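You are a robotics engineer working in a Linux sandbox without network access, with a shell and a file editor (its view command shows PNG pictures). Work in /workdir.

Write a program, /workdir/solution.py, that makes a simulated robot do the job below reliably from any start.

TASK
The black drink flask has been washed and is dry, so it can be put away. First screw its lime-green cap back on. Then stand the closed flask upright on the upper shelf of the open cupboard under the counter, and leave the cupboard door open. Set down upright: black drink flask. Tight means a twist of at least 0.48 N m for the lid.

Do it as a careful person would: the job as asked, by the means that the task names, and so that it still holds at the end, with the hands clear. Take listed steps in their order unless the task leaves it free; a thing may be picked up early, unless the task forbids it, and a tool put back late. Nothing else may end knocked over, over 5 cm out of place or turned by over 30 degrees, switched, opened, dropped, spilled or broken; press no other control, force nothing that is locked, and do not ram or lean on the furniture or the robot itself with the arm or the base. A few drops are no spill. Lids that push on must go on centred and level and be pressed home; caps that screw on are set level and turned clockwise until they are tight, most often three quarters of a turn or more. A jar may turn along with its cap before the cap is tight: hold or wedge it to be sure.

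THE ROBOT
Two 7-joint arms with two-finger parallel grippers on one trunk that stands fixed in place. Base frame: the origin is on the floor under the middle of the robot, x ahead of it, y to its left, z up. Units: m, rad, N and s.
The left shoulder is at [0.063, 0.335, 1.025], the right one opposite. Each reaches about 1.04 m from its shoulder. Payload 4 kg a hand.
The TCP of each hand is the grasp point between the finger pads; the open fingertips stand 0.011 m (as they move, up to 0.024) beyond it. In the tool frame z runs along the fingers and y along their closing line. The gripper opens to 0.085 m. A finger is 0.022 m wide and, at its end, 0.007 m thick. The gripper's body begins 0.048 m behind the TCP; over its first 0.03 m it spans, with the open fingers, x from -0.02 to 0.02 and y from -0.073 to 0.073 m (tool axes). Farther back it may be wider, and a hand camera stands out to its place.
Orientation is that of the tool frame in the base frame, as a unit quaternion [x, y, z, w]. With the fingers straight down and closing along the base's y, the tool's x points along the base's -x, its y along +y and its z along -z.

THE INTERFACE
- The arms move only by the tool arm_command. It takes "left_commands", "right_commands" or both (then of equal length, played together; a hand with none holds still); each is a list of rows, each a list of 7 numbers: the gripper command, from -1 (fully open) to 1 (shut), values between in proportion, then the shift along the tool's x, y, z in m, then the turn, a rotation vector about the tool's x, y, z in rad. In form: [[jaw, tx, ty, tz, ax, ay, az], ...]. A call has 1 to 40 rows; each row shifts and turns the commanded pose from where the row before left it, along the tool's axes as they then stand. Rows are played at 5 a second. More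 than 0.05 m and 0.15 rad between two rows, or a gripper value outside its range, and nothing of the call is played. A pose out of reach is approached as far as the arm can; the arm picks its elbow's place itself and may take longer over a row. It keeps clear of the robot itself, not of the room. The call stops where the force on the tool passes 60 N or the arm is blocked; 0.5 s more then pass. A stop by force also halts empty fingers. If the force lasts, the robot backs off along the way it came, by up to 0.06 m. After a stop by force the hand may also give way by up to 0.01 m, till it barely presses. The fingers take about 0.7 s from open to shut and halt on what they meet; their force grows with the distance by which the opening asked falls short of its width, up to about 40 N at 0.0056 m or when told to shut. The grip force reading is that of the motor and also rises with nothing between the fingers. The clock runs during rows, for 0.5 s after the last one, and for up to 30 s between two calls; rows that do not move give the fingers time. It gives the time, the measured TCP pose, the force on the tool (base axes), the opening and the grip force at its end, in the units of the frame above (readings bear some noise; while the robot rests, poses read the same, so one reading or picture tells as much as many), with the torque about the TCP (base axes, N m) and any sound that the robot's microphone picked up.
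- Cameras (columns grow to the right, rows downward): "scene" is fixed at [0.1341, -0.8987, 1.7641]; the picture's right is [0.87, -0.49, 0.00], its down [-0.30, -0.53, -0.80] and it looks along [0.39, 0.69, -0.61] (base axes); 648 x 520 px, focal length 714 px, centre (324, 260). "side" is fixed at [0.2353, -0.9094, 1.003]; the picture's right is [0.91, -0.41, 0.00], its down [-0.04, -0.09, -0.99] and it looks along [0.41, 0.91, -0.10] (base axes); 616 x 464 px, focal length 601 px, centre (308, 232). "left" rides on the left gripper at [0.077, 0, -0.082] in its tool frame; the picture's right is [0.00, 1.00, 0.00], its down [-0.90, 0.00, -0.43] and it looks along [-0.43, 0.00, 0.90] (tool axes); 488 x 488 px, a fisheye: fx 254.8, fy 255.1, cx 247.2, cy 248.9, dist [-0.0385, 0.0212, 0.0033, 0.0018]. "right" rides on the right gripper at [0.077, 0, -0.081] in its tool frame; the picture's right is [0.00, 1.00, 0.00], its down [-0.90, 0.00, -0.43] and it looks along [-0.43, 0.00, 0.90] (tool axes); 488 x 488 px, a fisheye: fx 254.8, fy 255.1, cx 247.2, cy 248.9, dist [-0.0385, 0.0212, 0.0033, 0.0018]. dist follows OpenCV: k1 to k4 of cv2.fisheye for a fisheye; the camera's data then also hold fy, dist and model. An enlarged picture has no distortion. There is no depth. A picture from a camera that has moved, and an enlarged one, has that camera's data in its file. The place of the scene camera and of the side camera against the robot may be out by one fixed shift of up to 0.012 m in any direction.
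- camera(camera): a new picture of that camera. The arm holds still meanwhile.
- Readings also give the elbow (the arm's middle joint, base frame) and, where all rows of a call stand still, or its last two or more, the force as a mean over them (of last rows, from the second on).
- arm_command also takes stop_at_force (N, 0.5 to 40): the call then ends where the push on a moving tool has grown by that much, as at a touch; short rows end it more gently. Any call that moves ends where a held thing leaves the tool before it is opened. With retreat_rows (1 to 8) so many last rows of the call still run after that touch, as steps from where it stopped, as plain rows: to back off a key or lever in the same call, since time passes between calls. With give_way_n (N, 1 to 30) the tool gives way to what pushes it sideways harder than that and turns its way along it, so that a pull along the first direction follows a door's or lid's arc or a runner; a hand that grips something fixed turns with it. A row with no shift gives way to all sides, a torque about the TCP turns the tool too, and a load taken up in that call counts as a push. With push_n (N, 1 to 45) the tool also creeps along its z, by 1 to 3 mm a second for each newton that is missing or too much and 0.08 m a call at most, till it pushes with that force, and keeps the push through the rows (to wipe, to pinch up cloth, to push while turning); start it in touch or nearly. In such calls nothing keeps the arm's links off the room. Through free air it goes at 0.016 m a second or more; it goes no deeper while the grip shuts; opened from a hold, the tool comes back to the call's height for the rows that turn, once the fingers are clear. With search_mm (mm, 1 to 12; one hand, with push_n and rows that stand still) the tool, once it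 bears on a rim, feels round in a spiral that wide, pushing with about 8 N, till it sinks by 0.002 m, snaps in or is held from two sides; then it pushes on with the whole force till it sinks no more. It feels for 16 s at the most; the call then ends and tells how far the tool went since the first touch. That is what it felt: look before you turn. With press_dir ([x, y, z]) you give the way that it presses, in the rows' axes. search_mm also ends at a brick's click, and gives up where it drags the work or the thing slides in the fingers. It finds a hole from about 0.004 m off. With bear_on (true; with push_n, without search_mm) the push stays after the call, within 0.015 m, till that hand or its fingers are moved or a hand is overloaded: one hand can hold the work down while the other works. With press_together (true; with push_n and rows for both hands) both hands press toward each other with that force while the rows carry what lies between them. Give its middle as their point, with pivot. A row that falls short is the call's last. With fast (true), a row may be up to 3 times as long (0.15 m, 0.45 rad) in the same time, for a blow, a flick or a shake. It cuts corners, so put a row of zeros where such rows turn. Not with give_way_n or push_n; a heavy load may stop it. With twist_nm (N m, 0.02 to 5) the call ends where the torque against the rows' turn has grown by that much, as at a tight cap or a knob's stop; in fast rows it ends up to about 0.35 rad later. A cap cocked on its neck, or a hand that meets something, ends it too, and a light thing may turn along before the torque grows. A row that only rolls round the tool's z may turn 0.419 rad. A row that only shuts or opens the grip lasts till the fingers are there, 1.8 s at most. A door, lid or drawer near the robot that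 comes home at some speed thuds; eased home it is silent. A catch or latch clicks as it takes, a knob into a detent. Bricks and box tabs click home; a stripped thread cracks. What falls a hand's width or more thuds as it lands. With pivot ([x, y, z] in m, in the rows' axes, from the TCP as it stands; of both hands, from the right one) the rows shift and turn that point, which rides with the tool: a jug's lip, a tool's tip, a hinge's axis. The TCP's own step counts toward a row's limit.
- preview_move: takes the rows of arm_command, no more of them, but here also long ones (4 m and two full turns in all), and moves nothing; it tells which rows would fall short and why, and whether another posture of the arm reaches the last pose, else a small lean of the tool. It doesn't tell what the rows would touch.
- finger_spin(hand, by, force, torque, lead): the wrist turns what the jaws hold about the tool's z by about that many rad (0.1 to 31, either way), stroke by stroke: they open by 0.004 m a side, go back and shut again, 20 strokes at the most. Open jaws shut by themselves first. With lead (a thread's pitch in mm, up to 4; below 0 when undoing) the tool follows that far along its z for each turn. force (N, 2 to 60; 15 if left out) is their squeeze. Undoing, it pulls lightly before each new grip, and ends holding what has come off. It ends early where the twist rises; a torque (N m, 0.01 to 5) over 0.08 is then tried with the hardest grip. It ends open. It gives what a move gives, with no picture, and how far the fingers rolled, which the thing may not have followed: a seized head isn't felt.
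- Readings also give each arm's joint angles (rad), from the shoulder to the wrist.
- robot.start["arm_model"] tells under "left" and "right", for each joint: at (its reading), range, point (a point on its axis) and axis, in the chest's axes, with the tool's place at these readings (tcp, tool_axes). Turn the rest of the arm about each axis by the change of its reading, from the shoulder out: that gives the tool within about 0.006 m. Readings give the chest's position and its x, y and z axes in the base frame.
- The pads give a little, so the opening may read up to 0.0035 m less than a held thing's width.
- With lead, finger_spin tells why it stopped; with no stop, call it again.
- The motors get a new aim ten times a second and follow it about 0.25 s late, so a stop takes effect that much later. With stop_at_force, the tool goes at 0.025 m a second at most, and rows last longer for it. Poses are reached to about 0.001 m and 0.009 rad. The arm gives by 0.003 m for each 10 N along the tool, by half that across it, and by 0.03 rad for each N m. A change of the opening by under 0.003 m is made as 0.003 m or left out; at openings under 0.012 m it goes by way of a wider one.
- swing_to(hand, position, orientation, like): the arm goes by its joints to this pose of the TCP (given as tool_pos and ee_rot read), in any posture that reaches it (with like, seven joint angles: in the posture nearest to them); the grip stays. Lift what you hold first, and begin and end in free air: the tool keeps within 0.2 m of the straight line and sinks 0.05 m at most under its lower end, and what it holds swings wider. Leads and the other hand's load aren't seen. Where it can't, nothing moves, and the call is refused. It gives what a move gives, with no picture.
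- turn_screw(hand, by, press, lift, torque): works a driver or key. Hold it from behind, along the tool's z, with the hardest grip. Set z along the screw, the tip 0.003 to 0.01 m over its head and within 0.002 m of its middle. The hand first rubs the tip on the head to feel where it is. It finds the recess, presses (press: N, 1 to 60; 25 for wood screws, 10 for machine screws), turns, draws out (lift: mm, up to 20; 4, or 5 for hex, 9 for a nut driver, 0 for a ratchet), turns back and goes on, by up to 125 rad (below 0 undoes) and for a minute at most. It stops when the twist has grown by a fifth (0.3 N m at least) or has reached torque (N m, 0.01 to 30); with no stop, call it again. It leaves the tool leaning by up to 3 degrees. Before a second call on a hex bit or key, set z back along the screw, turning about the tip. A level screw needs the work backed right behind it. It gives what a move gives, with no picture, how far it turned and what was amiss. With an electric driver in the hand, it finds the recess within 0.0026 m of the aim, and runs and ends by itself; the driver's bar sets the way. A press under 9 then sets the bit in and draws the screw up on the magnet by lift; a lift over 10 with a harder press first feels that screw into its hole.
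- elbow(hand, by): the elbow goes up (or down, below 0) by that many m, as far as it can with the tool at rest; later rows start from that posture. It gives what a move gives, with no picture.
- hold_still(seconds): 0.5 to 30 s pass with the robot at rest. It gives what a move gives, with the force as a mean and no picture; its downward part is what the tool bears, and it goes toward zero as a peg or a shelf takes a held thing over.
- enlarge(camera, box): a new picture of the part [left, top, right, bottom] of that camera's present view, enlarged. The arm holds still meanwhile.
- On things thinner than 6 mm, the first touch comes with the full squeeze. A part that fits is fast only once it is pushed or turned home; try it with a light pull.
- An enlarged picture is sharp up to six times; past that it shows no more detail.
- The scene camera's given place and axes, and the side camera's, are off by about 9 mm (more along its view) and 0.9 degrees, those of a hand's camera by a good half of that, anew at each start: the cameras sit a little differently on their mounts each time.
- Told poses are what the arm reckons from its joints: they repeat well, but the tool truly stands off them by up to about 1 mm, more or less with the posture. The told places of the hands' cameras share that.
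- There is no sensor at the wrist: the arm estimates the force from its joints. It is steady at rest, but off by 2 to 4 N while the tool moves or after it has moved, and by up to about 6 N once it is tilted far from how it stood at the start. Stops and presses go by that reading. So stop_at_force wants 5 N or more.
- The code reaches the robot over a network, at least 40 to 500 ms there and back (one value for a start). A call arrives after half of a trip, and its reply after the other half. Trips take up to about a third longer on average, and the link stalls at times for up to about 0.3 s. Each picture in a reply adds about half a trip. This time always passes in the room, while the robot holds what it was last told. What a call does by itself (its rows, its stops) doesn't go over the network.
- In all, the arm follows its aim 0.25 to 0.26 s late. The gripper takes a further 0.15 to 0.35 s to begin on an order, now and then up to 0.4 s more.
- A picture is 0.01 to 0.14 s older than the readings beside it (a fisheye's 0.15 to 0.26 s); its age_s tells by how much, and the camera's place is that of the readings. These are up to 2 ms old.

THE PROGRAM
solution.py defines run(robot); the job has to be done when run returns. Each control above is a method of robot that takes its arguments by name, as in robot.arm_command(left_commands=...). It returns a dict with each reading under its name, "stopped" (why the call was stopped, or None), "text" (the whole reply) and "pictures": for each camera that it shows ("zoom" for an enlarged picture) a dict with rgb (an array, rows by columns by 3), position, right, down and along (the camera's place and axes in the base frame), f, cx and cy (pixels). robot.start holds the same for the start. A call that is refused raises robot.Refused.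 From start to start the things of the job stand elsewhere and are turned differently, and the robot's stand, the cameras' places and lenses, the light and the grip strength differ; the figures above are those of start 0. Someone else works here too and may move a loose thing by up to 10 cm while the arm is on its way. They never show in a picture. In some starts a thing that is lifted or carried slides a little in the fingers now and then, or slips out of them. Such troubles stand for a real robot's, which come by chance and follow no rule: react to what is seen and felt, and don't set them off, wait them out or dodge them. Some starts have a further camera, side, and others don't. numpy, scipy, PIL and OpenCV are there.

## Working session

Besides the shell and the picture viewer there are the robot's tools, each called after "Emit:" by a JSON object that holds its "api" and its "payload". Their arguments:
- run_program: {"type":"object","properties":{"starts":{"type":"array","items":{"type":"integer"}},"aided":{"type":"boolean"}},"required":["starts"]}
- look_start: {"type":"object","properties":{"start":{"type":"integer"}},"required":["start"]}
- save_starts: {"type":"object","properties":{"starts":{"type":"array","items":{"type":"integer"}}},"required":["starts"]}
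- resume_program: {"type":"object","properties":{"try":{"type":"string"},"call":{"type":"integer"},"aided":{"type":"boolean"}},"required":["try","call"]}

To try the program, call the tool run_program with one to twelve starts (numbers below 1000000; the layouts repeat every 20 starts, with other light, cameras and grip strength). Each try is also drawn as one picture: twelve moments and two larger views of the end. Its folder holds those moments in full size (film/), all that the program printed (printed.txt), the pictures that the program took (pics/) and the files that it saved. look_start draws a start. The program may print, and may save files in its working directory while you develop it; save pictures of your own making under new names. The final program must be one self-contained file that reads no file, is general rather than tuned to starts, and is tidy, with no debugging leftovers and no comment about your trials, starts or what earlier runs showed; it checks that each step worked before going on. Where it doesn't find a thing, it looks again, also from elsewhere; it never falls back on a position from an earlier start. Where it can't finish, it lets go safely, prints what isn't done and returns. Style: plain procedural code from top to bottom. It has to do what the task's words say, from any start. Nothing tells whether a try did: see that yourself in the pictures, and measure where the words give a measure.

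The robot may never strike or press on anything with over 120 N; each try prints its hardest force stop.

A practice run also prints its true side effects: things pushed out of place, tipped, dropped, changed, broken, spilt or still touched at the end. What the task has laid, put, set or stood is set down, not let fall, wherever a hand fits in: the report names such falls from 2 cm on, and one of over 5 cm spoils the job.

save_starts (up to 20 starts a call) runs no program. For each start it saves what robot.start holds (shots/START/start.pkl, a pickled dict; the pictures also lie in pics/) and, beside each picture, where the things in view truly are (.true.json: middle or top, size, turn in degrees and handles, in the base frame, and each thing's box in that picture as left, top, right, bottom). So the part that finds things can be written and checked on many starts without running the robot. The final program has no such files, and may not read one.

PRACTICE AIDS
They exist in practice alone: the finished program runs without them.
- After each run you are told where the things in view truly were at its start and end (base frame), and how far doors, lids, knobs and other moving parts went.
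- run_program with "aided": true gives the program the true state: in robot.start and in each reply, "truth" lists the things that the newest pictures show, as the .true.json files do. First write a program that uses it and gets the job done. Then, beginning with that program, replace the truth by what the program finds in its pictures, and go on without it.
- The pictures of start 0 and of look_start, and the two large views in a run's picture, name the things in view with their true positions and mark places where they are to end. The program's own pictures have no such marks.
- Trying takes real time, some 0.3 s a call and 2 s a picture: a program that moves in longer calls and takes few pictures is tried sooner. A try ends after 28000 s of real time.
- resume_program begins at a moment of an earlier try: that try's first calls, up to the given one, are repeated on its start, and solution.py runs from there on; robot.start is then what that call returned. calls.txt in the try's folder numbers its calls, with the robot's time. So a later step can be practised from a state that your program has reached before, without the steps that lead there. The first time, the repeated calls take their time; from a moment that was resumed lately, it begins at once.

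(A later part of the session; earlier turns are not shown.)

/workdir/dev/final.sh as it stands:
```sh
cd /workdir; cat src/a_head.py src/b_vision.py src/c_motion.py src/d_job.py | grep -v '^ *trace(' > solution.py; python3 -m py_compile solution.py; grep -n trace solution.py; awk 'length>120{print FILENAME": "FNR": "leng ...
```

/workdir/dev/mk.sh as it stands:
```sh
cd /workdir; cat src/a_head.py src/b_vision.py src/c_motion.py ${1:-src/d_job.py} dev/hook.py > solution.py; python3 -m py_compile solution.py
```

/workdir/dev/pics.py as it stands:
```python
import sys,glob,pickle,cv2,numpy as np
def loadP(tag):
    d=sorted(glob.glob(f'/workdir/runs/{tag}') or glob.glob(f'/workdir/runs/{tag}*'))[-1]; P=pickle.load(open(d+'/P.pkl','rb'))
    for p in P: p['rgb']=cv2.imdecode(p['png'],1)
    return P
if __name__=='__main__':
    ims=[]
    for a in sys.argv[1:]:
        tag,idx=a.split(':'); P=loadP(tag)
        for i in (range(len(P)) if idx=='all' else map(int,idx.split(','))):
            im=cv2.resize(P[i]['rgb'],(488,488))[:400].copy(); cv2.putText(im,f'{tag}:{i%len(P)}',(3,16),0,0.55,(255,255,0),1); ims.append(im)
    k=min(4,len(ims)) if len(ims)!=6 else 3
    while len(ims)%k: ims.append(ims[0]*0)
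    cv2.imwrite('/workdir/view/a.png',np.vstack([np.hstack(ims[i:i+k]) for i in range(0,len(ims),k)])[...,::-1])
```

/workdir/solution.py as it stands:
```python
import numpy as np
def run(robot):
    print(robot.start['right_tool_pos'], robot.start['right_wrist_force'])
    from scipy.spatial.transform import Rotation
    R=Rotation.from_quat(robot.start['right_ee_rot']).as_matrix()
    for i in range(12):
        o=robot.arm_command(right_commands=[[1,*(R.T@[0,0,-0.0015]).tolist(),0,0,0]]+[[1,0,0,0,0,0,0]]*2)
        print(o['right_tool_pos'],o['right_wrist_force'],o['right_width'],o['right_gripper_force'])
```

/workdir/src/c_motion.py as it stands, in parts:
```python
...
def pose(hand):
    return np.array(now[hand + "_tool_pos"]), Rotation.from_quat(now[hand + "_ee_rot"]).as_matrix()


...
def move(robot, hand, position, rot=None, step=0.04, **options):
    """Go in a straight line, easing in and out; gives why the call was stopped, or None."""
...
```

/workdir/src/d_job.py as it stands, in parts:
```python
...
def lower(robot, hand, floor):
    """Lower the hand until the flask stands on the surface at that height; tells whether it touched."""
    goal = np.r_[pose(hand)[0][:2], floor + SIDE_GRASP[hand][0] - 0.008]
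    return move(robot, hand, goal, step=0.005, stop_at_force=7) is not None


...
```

View /workdir/view/a.png

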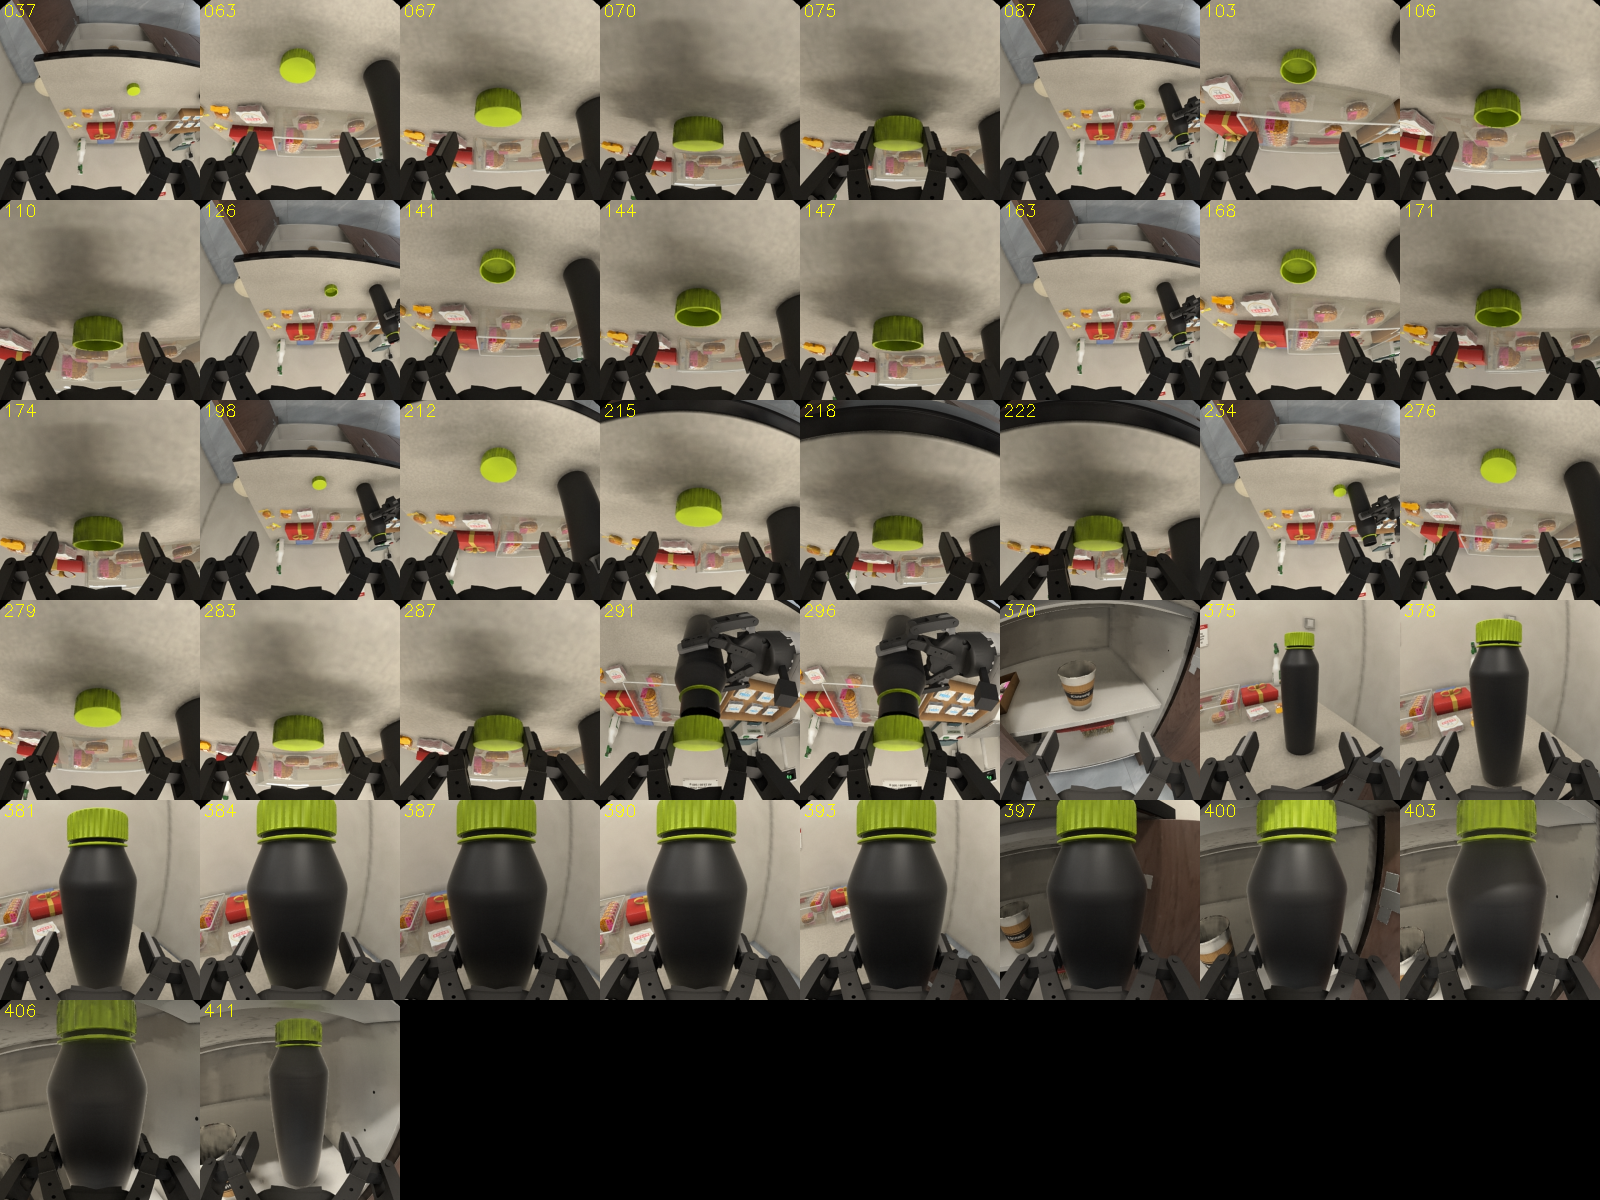

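Emit:
{"api": "resume_program", "payload": {"try": "028_start82", "call": 150}}

```text
start 82: the program ran to its end; ended at 301 s after 12 calls; force stops 0; side effects: flask is still touched; picture: runs/029_start82/film.png
truly, at the start (base frame, m): black drink bottle middle [0.7, 0.157, 0.866], turned -142.0 degrees; top counter cupboard shelf top [0.939, 0.143, 0.444], turned -90.0 degrees
truly, at the end (base frame, m): black drink bottle middle [0.744, 0.027, 0.56], turned -136.0 degrees; top counter cupboard shelf top [0.939, 0.143, 0.444], turned -90.0 degrees; lid middle [0.744, 0.027, 0.669], turned 19.0 degrees; paper cup middle [0.839, -0.113, 0.5], turned -90.0 degrees; mooncake middle [0.814, 0.248, 0.46], turned -90.0 degrees; mooncake middle [0.912, 0.05, 0.766], turned -82.0 degrees; red-label pastry middle [0.895, -0.095, 0.762], turned -78.0 degrees; mooncake middle [0.904, 0.248, 0.46], turned -90.0 degrees; mooncake middle [0.975, 0.02, 0.784], turned -90.0 degrees; mooncake middle [0.92, 0.2, 0.766], turned -65.0 degrees; orange date cake pack middle [0.9, -0.19, 0.763], turned -10.0 degrees; clear display tub middle [0.993, 0.118, 0.787], turned -90.0 degrees; mooncake middle [1.001, 0.02, 0.784], turned -90.0 degrees; mooncake middle [0.814, 0.343, 0.46], turned -90.0 degrees; mooncake middle [1.027, 0.02, 0.784], turned -90.0 degrees; reserve mooncake tray middle [0.859, 0.343, 0.469], turned -90.0 degrees
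truly, parts that move: right counter cupboard door turns from 0 (shut) to 108 (open) degrees: 105 at the start, 105 to 105 on the way, 105 at the end; left counter cupboard door turns from 0 (shut) to 108 (open) degrees: 0 at the start, 0 to 0 on the way, 0 at the end
[0.7473, 0.025, 0.5753] [-5.0, -1.1, -1.7]
[0.7473, 0.0251, 0.5738] [-5.0, -1.0, -1.2] 0.0651 25.9
[0.7472, 0.025, 0.5724] [-4.9, -1.0, -1.1] 0.0651 25.9
[0.7471, 0.0247, 0.5708] [-4.6, -1.4, -1.5] 0.0651 25.8
[0.747, 0.0247, 0.5689] [-4.6, -0.3, -0.6] 0.0651 26.0
[0.7474, 0.0248, 0.5686] [-4.5, -0.8, 1.6] 0.0651 25.7
[0.7477, 0.025, 0.5686] [-5.6, -1.8, 5.0] 0.0651 26.3
[0.7487, 0.0258, 0.5686] [-6.0, -2.1, 6.4] 0.0651 25.9
[0.7488, 0.0261, 0.5686] [-5.8, -2.4, 8.5] 0.0651 26.3
[0.749, 0.0261, 0.5686] [-6.1, -2.8, 9.7] 0.0651 25.8
[0.7495, 0.0263, 0.5684] [-6.7, -3.3, 11.9] 0.0651 26.1
[0.7501, 0.0275, 0.5685] [-7.0, -3.3, 12.4] 0.0651 26.2
[0.7502, 0.0276, 0.5684] [-7.2, -3.2, 14.2] 0.0651 25.9
```

```bash
cd /workdir && python3 - <<'E'
p='src/d_job.py'
import re
for p in ('src/c_motion.py','src/d_job.py'):
    s=open(p).read()
    old='''    return move(robot, hand, goal, step=0.005, stop_at_force=7) is not None
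'''
    if old in s:
        s=s.replace(old,'''    stopped = move(robot, hand, goal, step=0.005, stop_at_force=7)
    return stopped is not None or pose(hand)[0][2] > goal[2] + 0.004
''')
        open(p,'w').write(s); print('patched',p)
E
sh dev/mk.sh; grep -n "def lower(" -A6 solution.py
```

```text
patched src/d_job.py
531:def lower(robot, hand, floor):
532-    """Lower the hand until the flask stands on the surface at that height; tells whether it touched."""
533-    goal = np.r_[pose(hand)[0][:2], floor + SIDE_GRASP[hand][0] - 0.008]
534-    stopped = move(robot, hand, goal, step=0.005, stop_at_force=7)
535-    return stopped is not None or pose(hand)[0][2] > goal[2] + 0.004
536-
537-
```

Emit:
{"api": "run_program", "payload": {"starts": [79,82,67]}}

```text
start 79: the program ran to its end; ended at 339 s after 263 calls; force stops 0; side effects: none; picture: runs/030_start79/film.png
truly, at the start (base frame, m): black drink bottle middle [0.739, 0.338, 0.866], turned -69.0 degrees
truly, at the end (base frame, m): black drink bottle middle [0.737, -0.237, 0.56], turned -90.0 degrees; top counter cupboard shelf top [0.939, 0.093, 0.444], turned -90.0 degrees; lid middle [0.737, -0.237, 0.669], turned -7.0 degrees; right counter cupboard door middle [0.423, -0.405, 0.434], turned to 105.0 degrees (shut 0.0, open 108.0); paper cup middle [0.735, -0.107, 0.5], turned -90.0 degrees; orange date cake pack middle [0.9, -0.24, 0.763], turned -10.0 degrees; red-label pastry middle [0.895, -0.145, 0.762], turned -78.0 degrees; yellow egg cake pack middle [0.9, -0.335, 0.763], turned -160.0 degrees
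truly, parts that move: shop scale tare button slides from 0 (shut) to 2 (open) mm: -0 at the start, -0 to -0 on the way, -0 at the end; green print button slides from 0 (shut) to 3 (open) mm: -0 at the start, -0 to -0 on the way, -0 at the end; right counter cupboard door turns from 0 (shut) to 108 (open) degrees: 105 at the start, 105 to 105 on the way, 105 at the end
Done: the cap is tight and the flask stands on the upper shelf.

start 82: the program ran to its end; ended at 237 s after 122 calls; force stops 0; side effects: flask/cap on the floor; picture: runs/030_start82/film.png
truly, at the start (base frame, m): black drink bottle middle [0.7, 0.157, 0.866], turned -142.0 degrees; top counter cupboard shelf top [0.939, 0.143, 0.444], turned -90.0 degrees
truly, at the end (base frame, m): black drink bottle middle [0.725, 0.143, 0.866], turned -156.0 degrees; top counter cupboard shelf top [0.939, 0.143, 0.444], turned -90.0 degrees; mooncake middle [0.92, 0.2, 0.766], turned -65.0 degrees; mooncake middle [0.912, 0.05, 0.766], turned -82.0 degrees; blue-label pastry middle [0.925, 0.369, 0.766], turned -95.0 degrees; clear display tub middle [0.993, 0.118, 0.787], turned -90.0 degrees; mooncake middle [0.975, 0.02, 0.784], turned -90.0 degrees; blue-label pastry middle [0.925, 0.472, 0.766], turned -89.0 degrees; mooncake middle [1.05, 0.19, 0.766], turned -105.0 degrees; mooncake middle [1.001, 0.02, 0.784], turned -90.0 degrees; blue-label pastry middle [1.033, 0.369, 0.766], turned -86.0 degrees; red-label pastry middle [0.895, -0.095, 0.762], turned -78.0 degrees; mooncake middle [1.027, 0.02, 0.784], turned -90.0 degrees; cardboard stock tray middle [0.98, 0.47, 0.775], turned -90.0 degrees; mooncake middle [1.053, 0.02, 0.784], turned -90.0 degrees; mooncake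 middle [1.079, 0.02, 0.784], turned -90.0 degrees
Not done: the cap is not on tight and the flask is not put away (the cap is not to be seen on the counter).

start 67: the program ran to its end; ended at 307 s after 198 calls; force stops 0; side effects: none; picture: runs/030_start67/film.png
truly, at the start (base frame, m): black drink bottle middle [0.721, 0.153, 0.866], turned 122.0 degrees
truly, at the end (base frame, m): black drink bottle middle [0.736, -0.337, 0.56], turned 86.0 degrees; top counter cupboard shelf top [0.939, -0.007, 0.444], turned -90.0 degrees; lid middle [0.736, -0.337, 0.67], turned -21.0 degrees; right counter cupboard door middle [0.423, -0.505, 0.434], turned to 105.0 degrees (shut 0.0, open 108.0); paper cup middle [0.728, -0.207, 0.5], turned -91.0 degrees; orange date cake pack middle [0.9, -0.34, 0.763], turned -10.0 degrees; red-label pastry middle [0.895, -0.245, 0.762], turned -78.0 degrees; yellow egg cake pack middle [0.9, -0.435, 0.763], turned -160.0 degrees
truly, parts that move: right counter cupboard door turns from 0 (shut) to 108 (open) degrees: 105 at the start, 105 to 105 on the way, 105 at the end
Done: the cap is tight and the flask stands on the upper shelf.
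```

```bash
cd /workdir && sh dev/final.sh && python3 dev/ev.py 030 && cat dev/lg.py && python3 dev/lg.py 030_start82 40 125 | cut -c1-260
```

```text
931 solution.py
030_start67 | 49/p15:! cap again | 49/p15:! posture None | spin4.311 | spin0.017 | 154/p44:slide r[-1,-1,-10] | 154/p44:! going back0 None || Done: the cap is tight and the flask stands on the upper shelf.
030_start79 | 41/p13:slide l[1,-2,-10] | 73/p23:slide l[-1,4,-7] | 99/p31:slide l[-2,3,-10] | 172/p53:slide l[-1,1,-3] | spin4.311 | spin0.017 || Done: the cap is tight and the flask stands on the upper shelf.
030_start82 | 61/p19:cap [-0.8,18.5,0.37,0.11] | 66/p21:cap [-1.6,19.3,0.09,-0.01] | 71/p23:cap [-1.6,19.6,0.01,-0.01] | 72/p23:above 21.9 | 73/p23:above 19.6 | 79/p25:cap [-2.0,20.6,0.01,-0.01] | 84/p27:cap [-1.9,19.6,0.02,0.0] | 85/p27:above 22.4 | 86/p27:right hand): it sank and bears again, or is held from two sides | 86/p27:above 7.3 | 92/p29:cap [-2.4,20.1,-0.04,-0.02] | 97/p31:cap [-2.0,19.9,-0.03,-0.02] | 98/p31:above 23.6 | 99/p31:above 20.9 | 101/p31:right hand): the held thing left the tool || Not done: the cap is not on tight and the flask is not put away (the cap is not to be seen on the counter).
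import sys,re,glob
d=sorted(glob.glob(f'/workdir/runs/{sys.argv[1]}') or glob.glob(f'/workdir/runs/{sys.argv[1]}*'))[-1]
a=int(sys.argv[2]) if len(sys.argv)>2 else 0; b=int(sys.argv[3]) if len(sys.argv)>3 else 9999
n=0
for l in open(d+'/log.txt'):
    m=re.match(r'(\d+) ',l)
    if m: n=int(m.group(1))
    if not a<=n<=b or ' hold_' in l and 'H' not in sys.argv: continue
    if 'Q' not in sys.argv: l=re.sub(r' q=\[.*?\]','',l)
    if 'T' not in sys.argv: l=re.sub(r' T=\[.*?\]','',l)
    print(re.sub(r"\[?'head pan,tilt: \[.*?\]'[],]",'',l.rstrip().replace(', ',',')))
41 camera left pic13
   # slide left [0.8157,-0.3721,-0.3037]
42 arm_c r t=67.8 p=[0.7316,0.0004,1.0499] w=0.0853 g=0.0 F=[-3.7,0.8,1.3]
43 arm_c r t=70.1 p=[0.7321,-0.0001,0.8736] w=0.0853 g=0.0 F=[-2.1,0.8,1.1]
45 camera right pic14
   # cap [0.7349,0.0009,0.761] [-0.0,0.0,1.0]
46 arm_c r t=74.3 p=[0.728,-0.0002,0.8037] w=0.0853 g=0.0 F=[-3.4,1.1,-1.1]
48 camera right pic15
   # cap [0.7334,0.0007,0.7615] [-0.0,0.0,1.0]
49 arm_c r t=78.2 p=[0.7252,-0.0009,0.774] w=0.0853 g=0.0 F=[-2.4,-0.5,1.3]
51 camera right pic16
   # cap [0.7325,0.0007,0.7616] [-0.0,0.0,1.0]
52 arm_c r t=82.8 p=[0.7261,-0.0008,0.7752] w=0.0487 g=27.1 F=[-2.8,-0.4,4.5]
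53 arm_c r t=84.5 p=[0.7257,-0.0012,0.7857] w=0.0487 g=27.2 F=[-2.8,0.2,0.9]
55 camera right pic17
   # cap in hand (array([ 2.8,-0. ,12.9]),array([-0.04, 0.  , 1.  ]))
   # posture upright
56 arm_c r t=89.2 p=[0.7259,-0.0019,1.0188] w=0.0487 g=26.9 F=[-2.8,0.2,1.6]
57 arm_c r t=91.5 p=[0.7183,0.1402,1.0184] w=0.0487 g=27.3 F=[-3.4,0.5,0.4]
59 camera right pic18
61 camera left pic19
   # cap in hand (array([-0.8,-1.1,18.5]),array([0.37,0.11,0.92]))
   # miss [-1.5433,-1.4468] [4.411,0.2205,42.2343] 3
62 arm_c r t=97.8 p=[0.7149,0.14,1.0119] w=0.0487 g=27.0 F=[-3.4,-1.1,1.4]
64 camera right pic20
66 camera left pic21
   # cap in hand (array([-1.6,-0.1,19.3]),array([ 0.09,-0.01, 1.  ]))
   # miss [-1.909,-0.4018] [6.3507,2.2631,41.3315] 3
67 arm_c r t=103.8 p=[0.7152,0.1413,1.0096] w=0.0487 g=26.8 F=[-3.3,-0.6,0.4]
69 camera right pic22
71 camera left pic23
   # cap in hand (array([-1.6, 0.2,19.6]),array([ 0.01,-0.01, 1.  ]))
   # miss [-0.3866,0.0344] [8.3497,3.2301,41.039] 3
72 arm_c r t=110.1 p=[0.7163,0.1409,1.0084] w=0.0487 g=27.6 F=[-6.2,0.2,1.6] {'stop_at_force': 6} ["stopped in row 5 (right hand): the force on the tool changed by as much as was asked; the commanded pose now lies on the row's line,as far along as the tool got
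   # above seat 0.0219
73 arm_c r t=127.8 p=[0.72,0.1403,1.0061] w=0.0487 g=27.5 F=[0.6,-1.4,7.7] {'push_n': 8,'search_mm': 4,'press_dir': [0.8807517725250373,-0.007592894506146988,0.47351733141145264]} ['the right tool went since the first touch: [0.0035,-0.0005,-0.0023]']
   # above seat 0.0196
74 arm_c r t=129.3 p=[0.7187,0.141,1.0068] w=0.0487 g=27.8 F=[-2.9,-0.6,3.0]
75 arm_c r t=130.8 p=[0.7126,0.1406,1.0125] w=0.0487 g=26.9 F=[-5.3,0.4,0.8]
77 camera right pic24
79 camera left pic25
   # cap in hand (array([-2. , 0.1,20.6]),array([ 0.01,-0.01, 1.  ]))
   # miss [-4.2213,0.7838] [5.4782,3.3174,43.9515] 3
80 arm_c r t=136.7 p=[0.7163,0.1401,1.0085] w=0.0487 g=27.4 F=[-5.3,1.3,2.2]
82 camera right pic26
84 camera left pic27
   # cap in hand (array([-1.9,-0.3,19.6]),array([0.02,0.  ,1.  ]))
   # miss [-0.7225,-0.468] [8.5787,2.0859,39.8923] 3
85 arm_c r t=142.9 p=[0.7159,0.1402,1.0084] w=0.0487 g=27.1 F=[-5.5,1.4,2.6] {'stop_at_force': 6} ["stopped in row 5 (right hand): the force on the tool changed by as much as was asked; the commanded pose now lies on the row's line,as far along as the tool got
   # above seat 0.0224
86 arm_c r t=153.2 p=[0.7124,0.1398,0.9933] w=0.0487 g=27.4 F=[-2.7,0.4,2.4] {'push_n': 8,'search_mm': 4,'press_dir': [0.880717433190584,-0.006907164233127802,0.4735916954048562]} ['the right tool went since the first touch: [-0.0033,-0.001,-0.0151]','stopped 
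   # above seat 0.0073
87 arm_c r t=154.7 p=[0.7129,0.1389,1.0135] w=0.0487 g=27.4 F=[-2.2,1.7,-0.7]
88 arm_c r t=156.2 p=[0.7133,0.1395,1.0122] w=0.0487 g=27.3 F=[-2.5,1.2,-0.2]
90 camera right pic28
92 camera left pic29
   # cap in hand (array([-2.4,-0.2,20.1]),array([-0.04,-0.02, 1.  ]))
   # miss [-2.2025,-1.7799] [7.0317,1.3785,44.9426] 3
93 arm_c r t=162.2 p=[0.7157,0.1416,1.0087] w=0.0487 g=27.1 F=[-4.0,1.3,3.8]
95 camera right pic30
97 camera left pic31
   # cap in hand (array([-2. ,-0.1,19.9]),array([-0.03,-0.02, 1.  ]))
   # miss [0.3192,0.6614] [9.2027,3.9201,40.9687] 3
98 arm_c r t=168.5 p=[0.7165,0.1415,1.0088] w=0.0487 g=27.2 F=[-3.0,0.4,1.6] {'stop_at_force': 6} ["stopped in row 5 (right hand): the force on the tool changed by as much as was asked; the commanded pose now lies on the row's line,as far along as the tool got
   # above seat 0.0236
99 arm_c r t=186.0 p=[0.7223,0.1391,1.0061] w=0.0487 g=27.0 F=[-3.5,4.4,7.7] {'push_n': 8,'search_mm': 4,'press_dir': [0.9003554097600833,-0.01601441617104417,0.43486052314558593]} ['the right tool went since the first touch: [0.0062,-0.0023,-0.0025]']
   # above seat 0.0209
100 arm_c r t=187.7 p=[0.722,0.1351,1.0241] w=0.0487 g=27.3 F=[-5.6,0.8,1.3]
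101 arm_c r t=190.6 p=[0.7263,-0.08,1.0309] w=0.038 g=0.2 F=[-3.2,0.1,0.6]  ['heard: thud','stopped in row 10 (right hand): the held thing left the tool; the commanded pose is now the measured one']
102 arm_c r t=194.3 p=[0.7137,-0.0828,0.794] w=0.0 g=20.7 F=[-3.8,0.5,0.4]  ['heard: thud,thud']
103 arm_c r t=196.8 p=[0.7137,-0.083,0.7942] w=0.0853 g=0.0 F=[-3.8,0.4,0.5]
104 arm_c r t=199.5 p=[0.7135,-0.0829,1.0598] w=0.0853 g=0.0 F=[-4.8,0.1,3.2]
105 arm_c r t=202.9 p=[0.4997,-0.1704,1.0501] w=0.0853 g=0.1 F=[-2.8,-2.0,2.3]
106 swing r t=213.3 p=[0.4997,-0.1698,1.0498] w=0.0853 g=0.1 F=[-2.5,0.5,0.2]
108 camera left pic32
   # cap on [0.7253,0.1419,0.9596]
109 arm_c r t=216.9 p=[0.5008,-0.1703,1.0496] w=0.0853 g=0.0 F=[-2.6,0.6,1.3]
111 camera right pic33
112 arm_c r t=221.3 p=[0.5497,-0.3005,1.0507] w=0.0853 g=0.0 F=[0.5,1.6,1.3]
114 camera right pic34
115 arm_c r t=226.3 p=[0.6209,0.0005,1.0812] w=0.0853 g=0.1 F=[-2.2,-0.1,1.6]
117 camera right pic35
119 camera left pic36
120 arm_c l t=232.3 p=[0.7262,0.139,0.8995] w=0.0672 g=27.3 F=[2.1,3.5,-1.3] {'stop_at_force': 7} ["stopped in row 4 (left hand): the force on the tool changed by as much as was asked; the commanded pose now lies on the row's line,as far along as the tool got"
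121 arm_c l t=234.4 p=[0.7262,0.139,0.8996] w=0.0853 g=0.0 F=[2.4,3.6,-1.7]
122 arm_c l t=236.5 p=[0.6987,0.2148,0.8992] w=0.0853 g=0.0 F=[1.5,2.5,-1.2]
```

View /workdir/runs/030_start82/film.png

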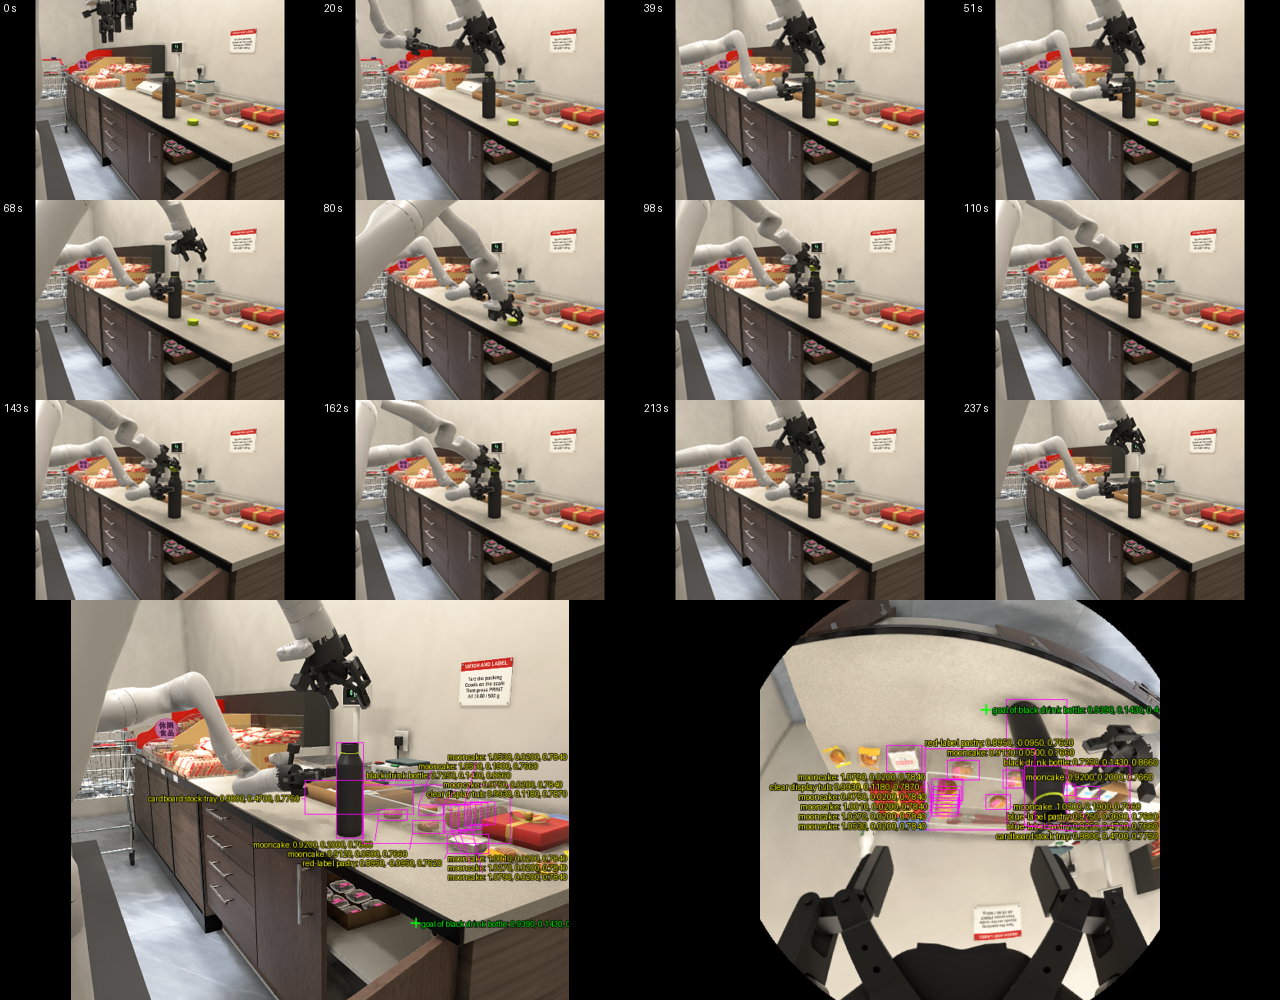

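```bash
cd /workdir && python3 dev/pics.py 030_start82:17,18,20,22,19,21,23,31 && python3 dev/lg.py 030_start82 86 86 | cut -c1-700; grep -h "# miss" runs/026*/log.txt | head -30; cat src/d_job.py | grep -n "def cap_in_hand" -A12;  grep -n "def cap_miss" -A52 src/d_job.py
```

```text
86 arm_c r t=153.2 p=[0.7124,0.1398,0.9933] w=0.0487 g=27.4 F=[-2.7,0.4,2.4] {'push_n': 8,'search_mm': 4,'press_dir': [0.880717433190584,-0.006907164233127802,0.4735916954048562]} ['the right tool went since the first touch: [-0.0033,-0.001,-0.0151]','stopped in row 5 (right hand): it sank and bears again,or is held from two sides; the commanded pose is now the measured one']
   # above seat 0.0073
   # miss [0.1001, 2.0311] [-1.9615, 0.4012, 44.5067] 3
   # miss [0.0724, 0.3551] [-1.8236, -1.3442, 39.3772] 3
   # miss [-1.9295, 1.7819] [-1.4762, 0.4507, 44.8577] 3
   # miss [-0.1282, -0.047] [-0.0745, -1.4272, 39.7888] 3
   # miss [-0.7817, -1.192] [-2.2189, -0.1084, 44.2697] 3
   # miss [0.1622, 0.0819] [-1.3203, 0.6723, 39.853] 3
   # miss [-2.2173, -0.8235] [-2.9593, 0.1869, 44.2214] 3
   # miss [-0.2751, -0.3469] [-1.0635, 0.3719, 39.3133] 3
   # miss [0.2049, -0.7696] [-0.9342, -0.0842, 43.7281] 3
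   # miss [-0.966, 1.2143] [-1.7568, 0.5596, 44.8635] 3
   # miss [0.863, -0.052] [-0.043, -0.8612, 39.589] 3
   # miss [-1.6678, -0.8479] [-0.7053, -0.0358, 45.1124] 3
   # miss [-0.5809, 0.3227] [0.2038, 1.1141, 39.595] 3
   # miss [-1.0794, -0.6138] [-1.5114, -0.3699, 44.4548] 3
   # miss [0.3726, -0.138] [-0.3879, 0.1914, 39.5408] 3
   # miss [-1.6952, -1.7487] [0.0383, -0.7362, 44.848] 3
   # miss [0.0036, 0.0731] [1.3803, 1.1492, 39.6825] 3
   # miss [-4.0107, -1.0322] [-2.3142, -0.529, 43.9109] 3
   # miss [0.2484, 0.0802] [1.9376, 0.7133, 39.5859] 3
   # miss [-3.3769, -0.7804] [-2.7411, -0.0333, 44.2145] 3
   # miss [-0.2411, 0.8312] [0.2891, 1.4837, 39.6338] 3
   # miss [-0.9311, -0.062] [-0.7403, -0.1124, 44.6868] 3
197:def cap_in_hand(view):
198-    """Middle and axis of the level cap between the right hand's fingers, or None."""
199-    guess = view["tcp"] + CAP_DEPTH * view["rot"][:, 2]
200-    fits = discs_near(view, guess, CAP_R, CAP_H, lean=0.3) if holds("right", CAP_R) else []
201-    trace("cap in hand", *[(np.round((m - view["tcp"]) @ view["rot"] * 1000, 1), np.round(a, 2)) for m, a in fits])
202-    return fits[0] if fits else None
203-
204-
205-def take_cap(robot, cap, axis):
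206-    """Close in on the cap, looking again at each step, and grip it.
207-
208-    Gives how it was found: "upright", "upside down" or "on its side"; None if it was not gripped.
209-    """
284:def cap_miss(robot, ring):
285-    """How far the held cap's middle is from the ring's, and the cap's axis; None if the cap is gone.
286-
287-    Each hand's camera tells best what lies across its view, so the two are put together.
288-    """
289-    right, left = look(robot, "right"), look(robot, "left")
290-    found = cap_in_hand(right)
291-    if found is None:
292-        return None
293-    cap, axis = found
294-    rows, values = [0.1 * np.eye(2)], [0.1 * (cap - ring)[:2]]
295-    from_left = discs_near(left, cap, CAP_R, CAP_H, lean=0.1, lower_half=True)
296-    for view, caps in ((right, [cap]), (left, [middle for middle, _ in from_left if abs(middle[2] - cap[2]) < 0.008])):
297-        neck = find_ring(view, ring)
298-        if caps and neck is not None and abs(neck[2] - ring[2]) < 0.008:
299-            across = unit(np.cross(neck - view["position"], UP))[:2]
300-            rows.append([across])
301-            values.append([across @ (caps[0] - neck)[:2]])
302-    miss = np.linalg.lstsq(np.vstack(rows), np.concatenate(values), rcond=None)[0]
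303-    trace("miss", miss * 1000, (cap - ring) * 1000, len(rows))
304-    return np.r_[miss, cap[2] - ring[2]], axis
305-
306-
307-def lower_cap(robot, ring):
308-    """Bring the held cap level over the neck and let it down onto the thread; tells whether it went down."""
309-    hover = CAP_ON_RIM + 0.007
310-    position, rot = pose("right")
311-    goal, _ = around_cap(ring + (hover + 0.005) * UP, rot)
312-    if move(robot, "right", np.r_[position[:2], goal[2]], step=0.045) or move(robot, "right", goal, step=0.035):
313-        return False
314-    for _ in range(6):
315-        found = cap_miss(robot, ring)
316-        if found is None:
317-            return False
318-        miss, axis = found
319-        position, rot = pose("right")
320-        if np.linalg.norm(miss[:2]) < 0.001 and axis[2] > np.cos(0.06):
321-            break
322-        level = Rotation.from_rotvec(np.cross(axis, UP) * (axis[2] < np.cos(0.06))).as_matrix()
323-        move(robot, "right", ring + hover * UP + level @ (position - ring - miss), level @ rot, step=0.01)
324-        miss[2] = hover
325-    position, rot = pose("right")
326-    seated = position - (miss[2] - CAP_ON_THREAD) * UP
327-    move(robot, "right", seated - 0.003 * UP, step=0.004, stop_at_force=6)
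328-    trace("above seat", pose("right")[0][2] - seated[2])
329-    if pose("right")[0][2] > seated[2] + 0.006:
330-        play(robot, "right", [[SHUT, 0, 0, 0, 0, 0, 0]] * 5, push_n=8, search_mm=4, press_dir=(-UP @ rot).tolist())
331-        trace("above seat", pose("right")[0][2] - seated[2])
332-    return pose("right")[0][2] < seated[2] + 0.006
333-
334-
335-def seat_cap(robot, corner, ring):
336-    """Set the held cap on the flask's thread; if it won't go down, put it back on the counter."""
```

View /workdir/view/a.png

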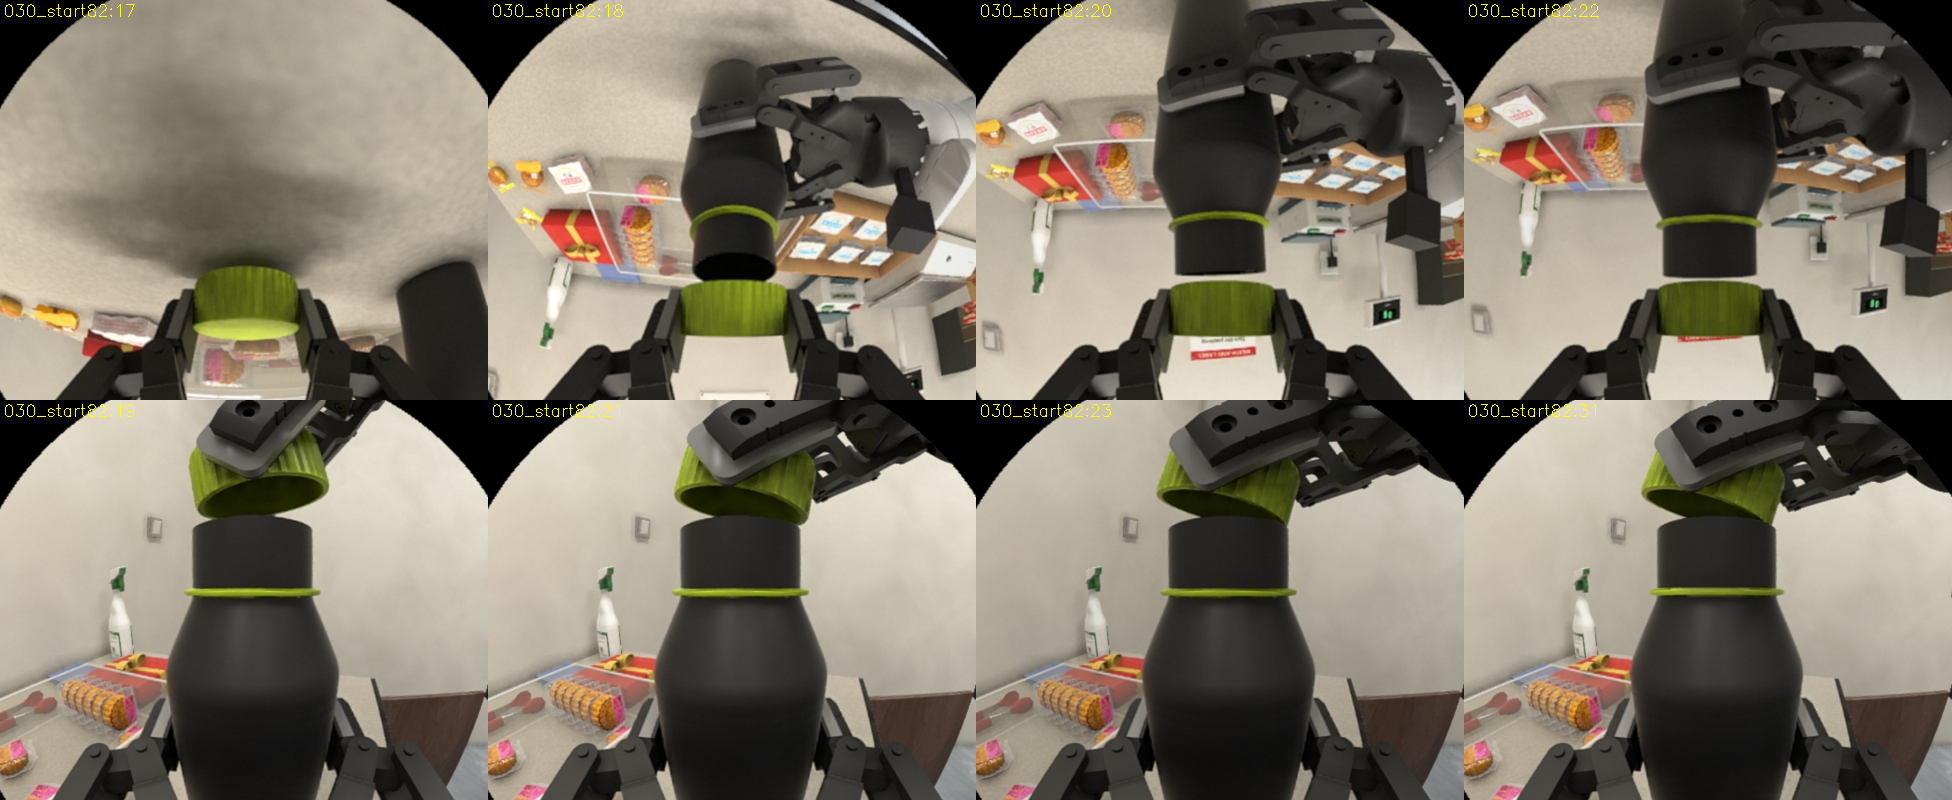

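```bash
cd /workdir && cp -r src dev/src_030 && grep -n "def fit_disc" -A48 src/b_vision.py | head -5; ls runs | grep -E "^0(1[5-9]|2[0-9]|30)" | tr '\n' ' '; ls runs/*/P.pkl | wc -l; sed -n 1,30p dev/x4.py; grep -n "trace" src/*.py | cut -c1-150
```

```text
119:def fit_disc(view, blob, guess, radius, height, spread=0.05, axis=UP, lean=1e-4, lower_half=False, on_neck=False):
120-    """Fit the outline of a short cylinder to a patch: its middle, its axis and the misfit (m).
121-
122-    spread (m) and lean (rad) say how far the middle may be from the guess and the axis from the one given.
123-    Of a part on the flask's neck only the near side is taken to show.
015_start13 015_start3 015_start4 015_start5 015_start7 015_start8 016_start4 017_start4 018_start4 019_start4 020_start20 020_start22 020_start26 020_start29 020_start30 020_start31 020_start32 020_start34 020_start35 020_start36 020_start37 020_start38 021_start4 022_start35 023_start29 024_start29 025_start29 026_start39 026_start41 026_start43 026_start44 026_start45 026_start47 026_start48 026_start50 026_start51 026_start53 026_start55 026_start59 027_start60 027_start61 027_start62 027_start63 027_start64 027_start65 027_start66 027_start67 027_start68 027_start69 027_start70 027_start71 028_start72 028_start73 028_start74 028_start75 028_start76 028_start77 028_start78 028_start79 028_start80 028_start81 028_start82 028_start83 029_start82 030_start67 030_start79 030_start82 67
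def txt(): return [l for l in now['text'].split('\n') if not l.startswith(('t:','left_','right_','chest'))]
def run(robot):
    now.update(robot.start); jaws.update(left=SHUT,right=OPEN)
    mount['left']=np.array([-0.004,-0.0091,0.0006]); mount['right']=np.array([0.0002,0.002,0.0092])
    spot=np.array([0.69,-0.2,0.75])
    go(robot,'right',[0.62,-0.2,1.09],downward(0,15))
    go(robot,'left',pose('left')[0]+0.01*UP)
    go(robot,'left',spot+0.16*UP,sideways(-75,-10),0.02)
    move(robot,'left',spot+0.145*UP,step=0.003,stop_at_force=6)
    look(robot,'left')
    cap=spot+0.229*UP
    go(robot,'right',cap+0.04*UP,downward(0,0))
    look(robot,'left');look(robot,'right')
    go(robot,'right',cap+0.012*UP,step=0.01)
    look(robot,'left');look(robot,'right')
    for i in range(2):
        now.update(robot.finger_spin(hand='right',by=12,force=20,torque=0.7,lead=3)); print(now['t'],now['right_tool_pos'],now['right_width'],now['right_wrist_torque'],now['right_joint angles'][6],txt())
        look(robot,'left')
src/b_vision.py:197:    trace("cap on", neck, *[((m - ring).round(4), a.round(2)) for m, a in fits])
src/d_job.py:61:        trace("take", hand, stage, seen)
src/d_job.py:73:        trace("! take again", hand, stage, None if seen is None else seen - foot)
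src/d_job.py:86:    trace("slide", hand, None if ring is None else (ring - expected) * 1000)
src/d_job.py:161:    trace("! going back", reached, stopped)
src/d_job.py:201:    trace("cap in hand", *[(np.round((m - view["tcp"]) @ view["rot"] * 1000, 1), np.round(a, 2)) for m, a in fits])
src/d_job.py:223:        trace("cap", seen and seen[0], seen and seen[1])
src/d_job.py:225:            trace("! cap again")
src/d_job.py:303:    trace("miss", miss * 1000, (cap - ring) * 1000, len(rows))
src/d_job.py:328:    trace("above seat", pose("right")[0][2] - seated[2])
src/d_job.py:331:        trace("above seat", pose("right")[0][2] - seated[2])
src/d_job.py:360:    trace("cap", cap, axis, "spot", spot)
src/d_job.py:367:    trace("posture" if posture == "upright" else "! posture", posture)
src/d_job.py:412:            trace("! askew", askew - ring)
src/d_job.py:432:        trace({k: v for k, v in now.items() if "roll" in k or "stroke" in k}, now["stopped"])
src/d_job.py:463:    trace("spot", spot)
src/d_job.py:475:    trace("ring on the shelf", ring)
src/d_job.py:503:        trace("corner", corner)
```

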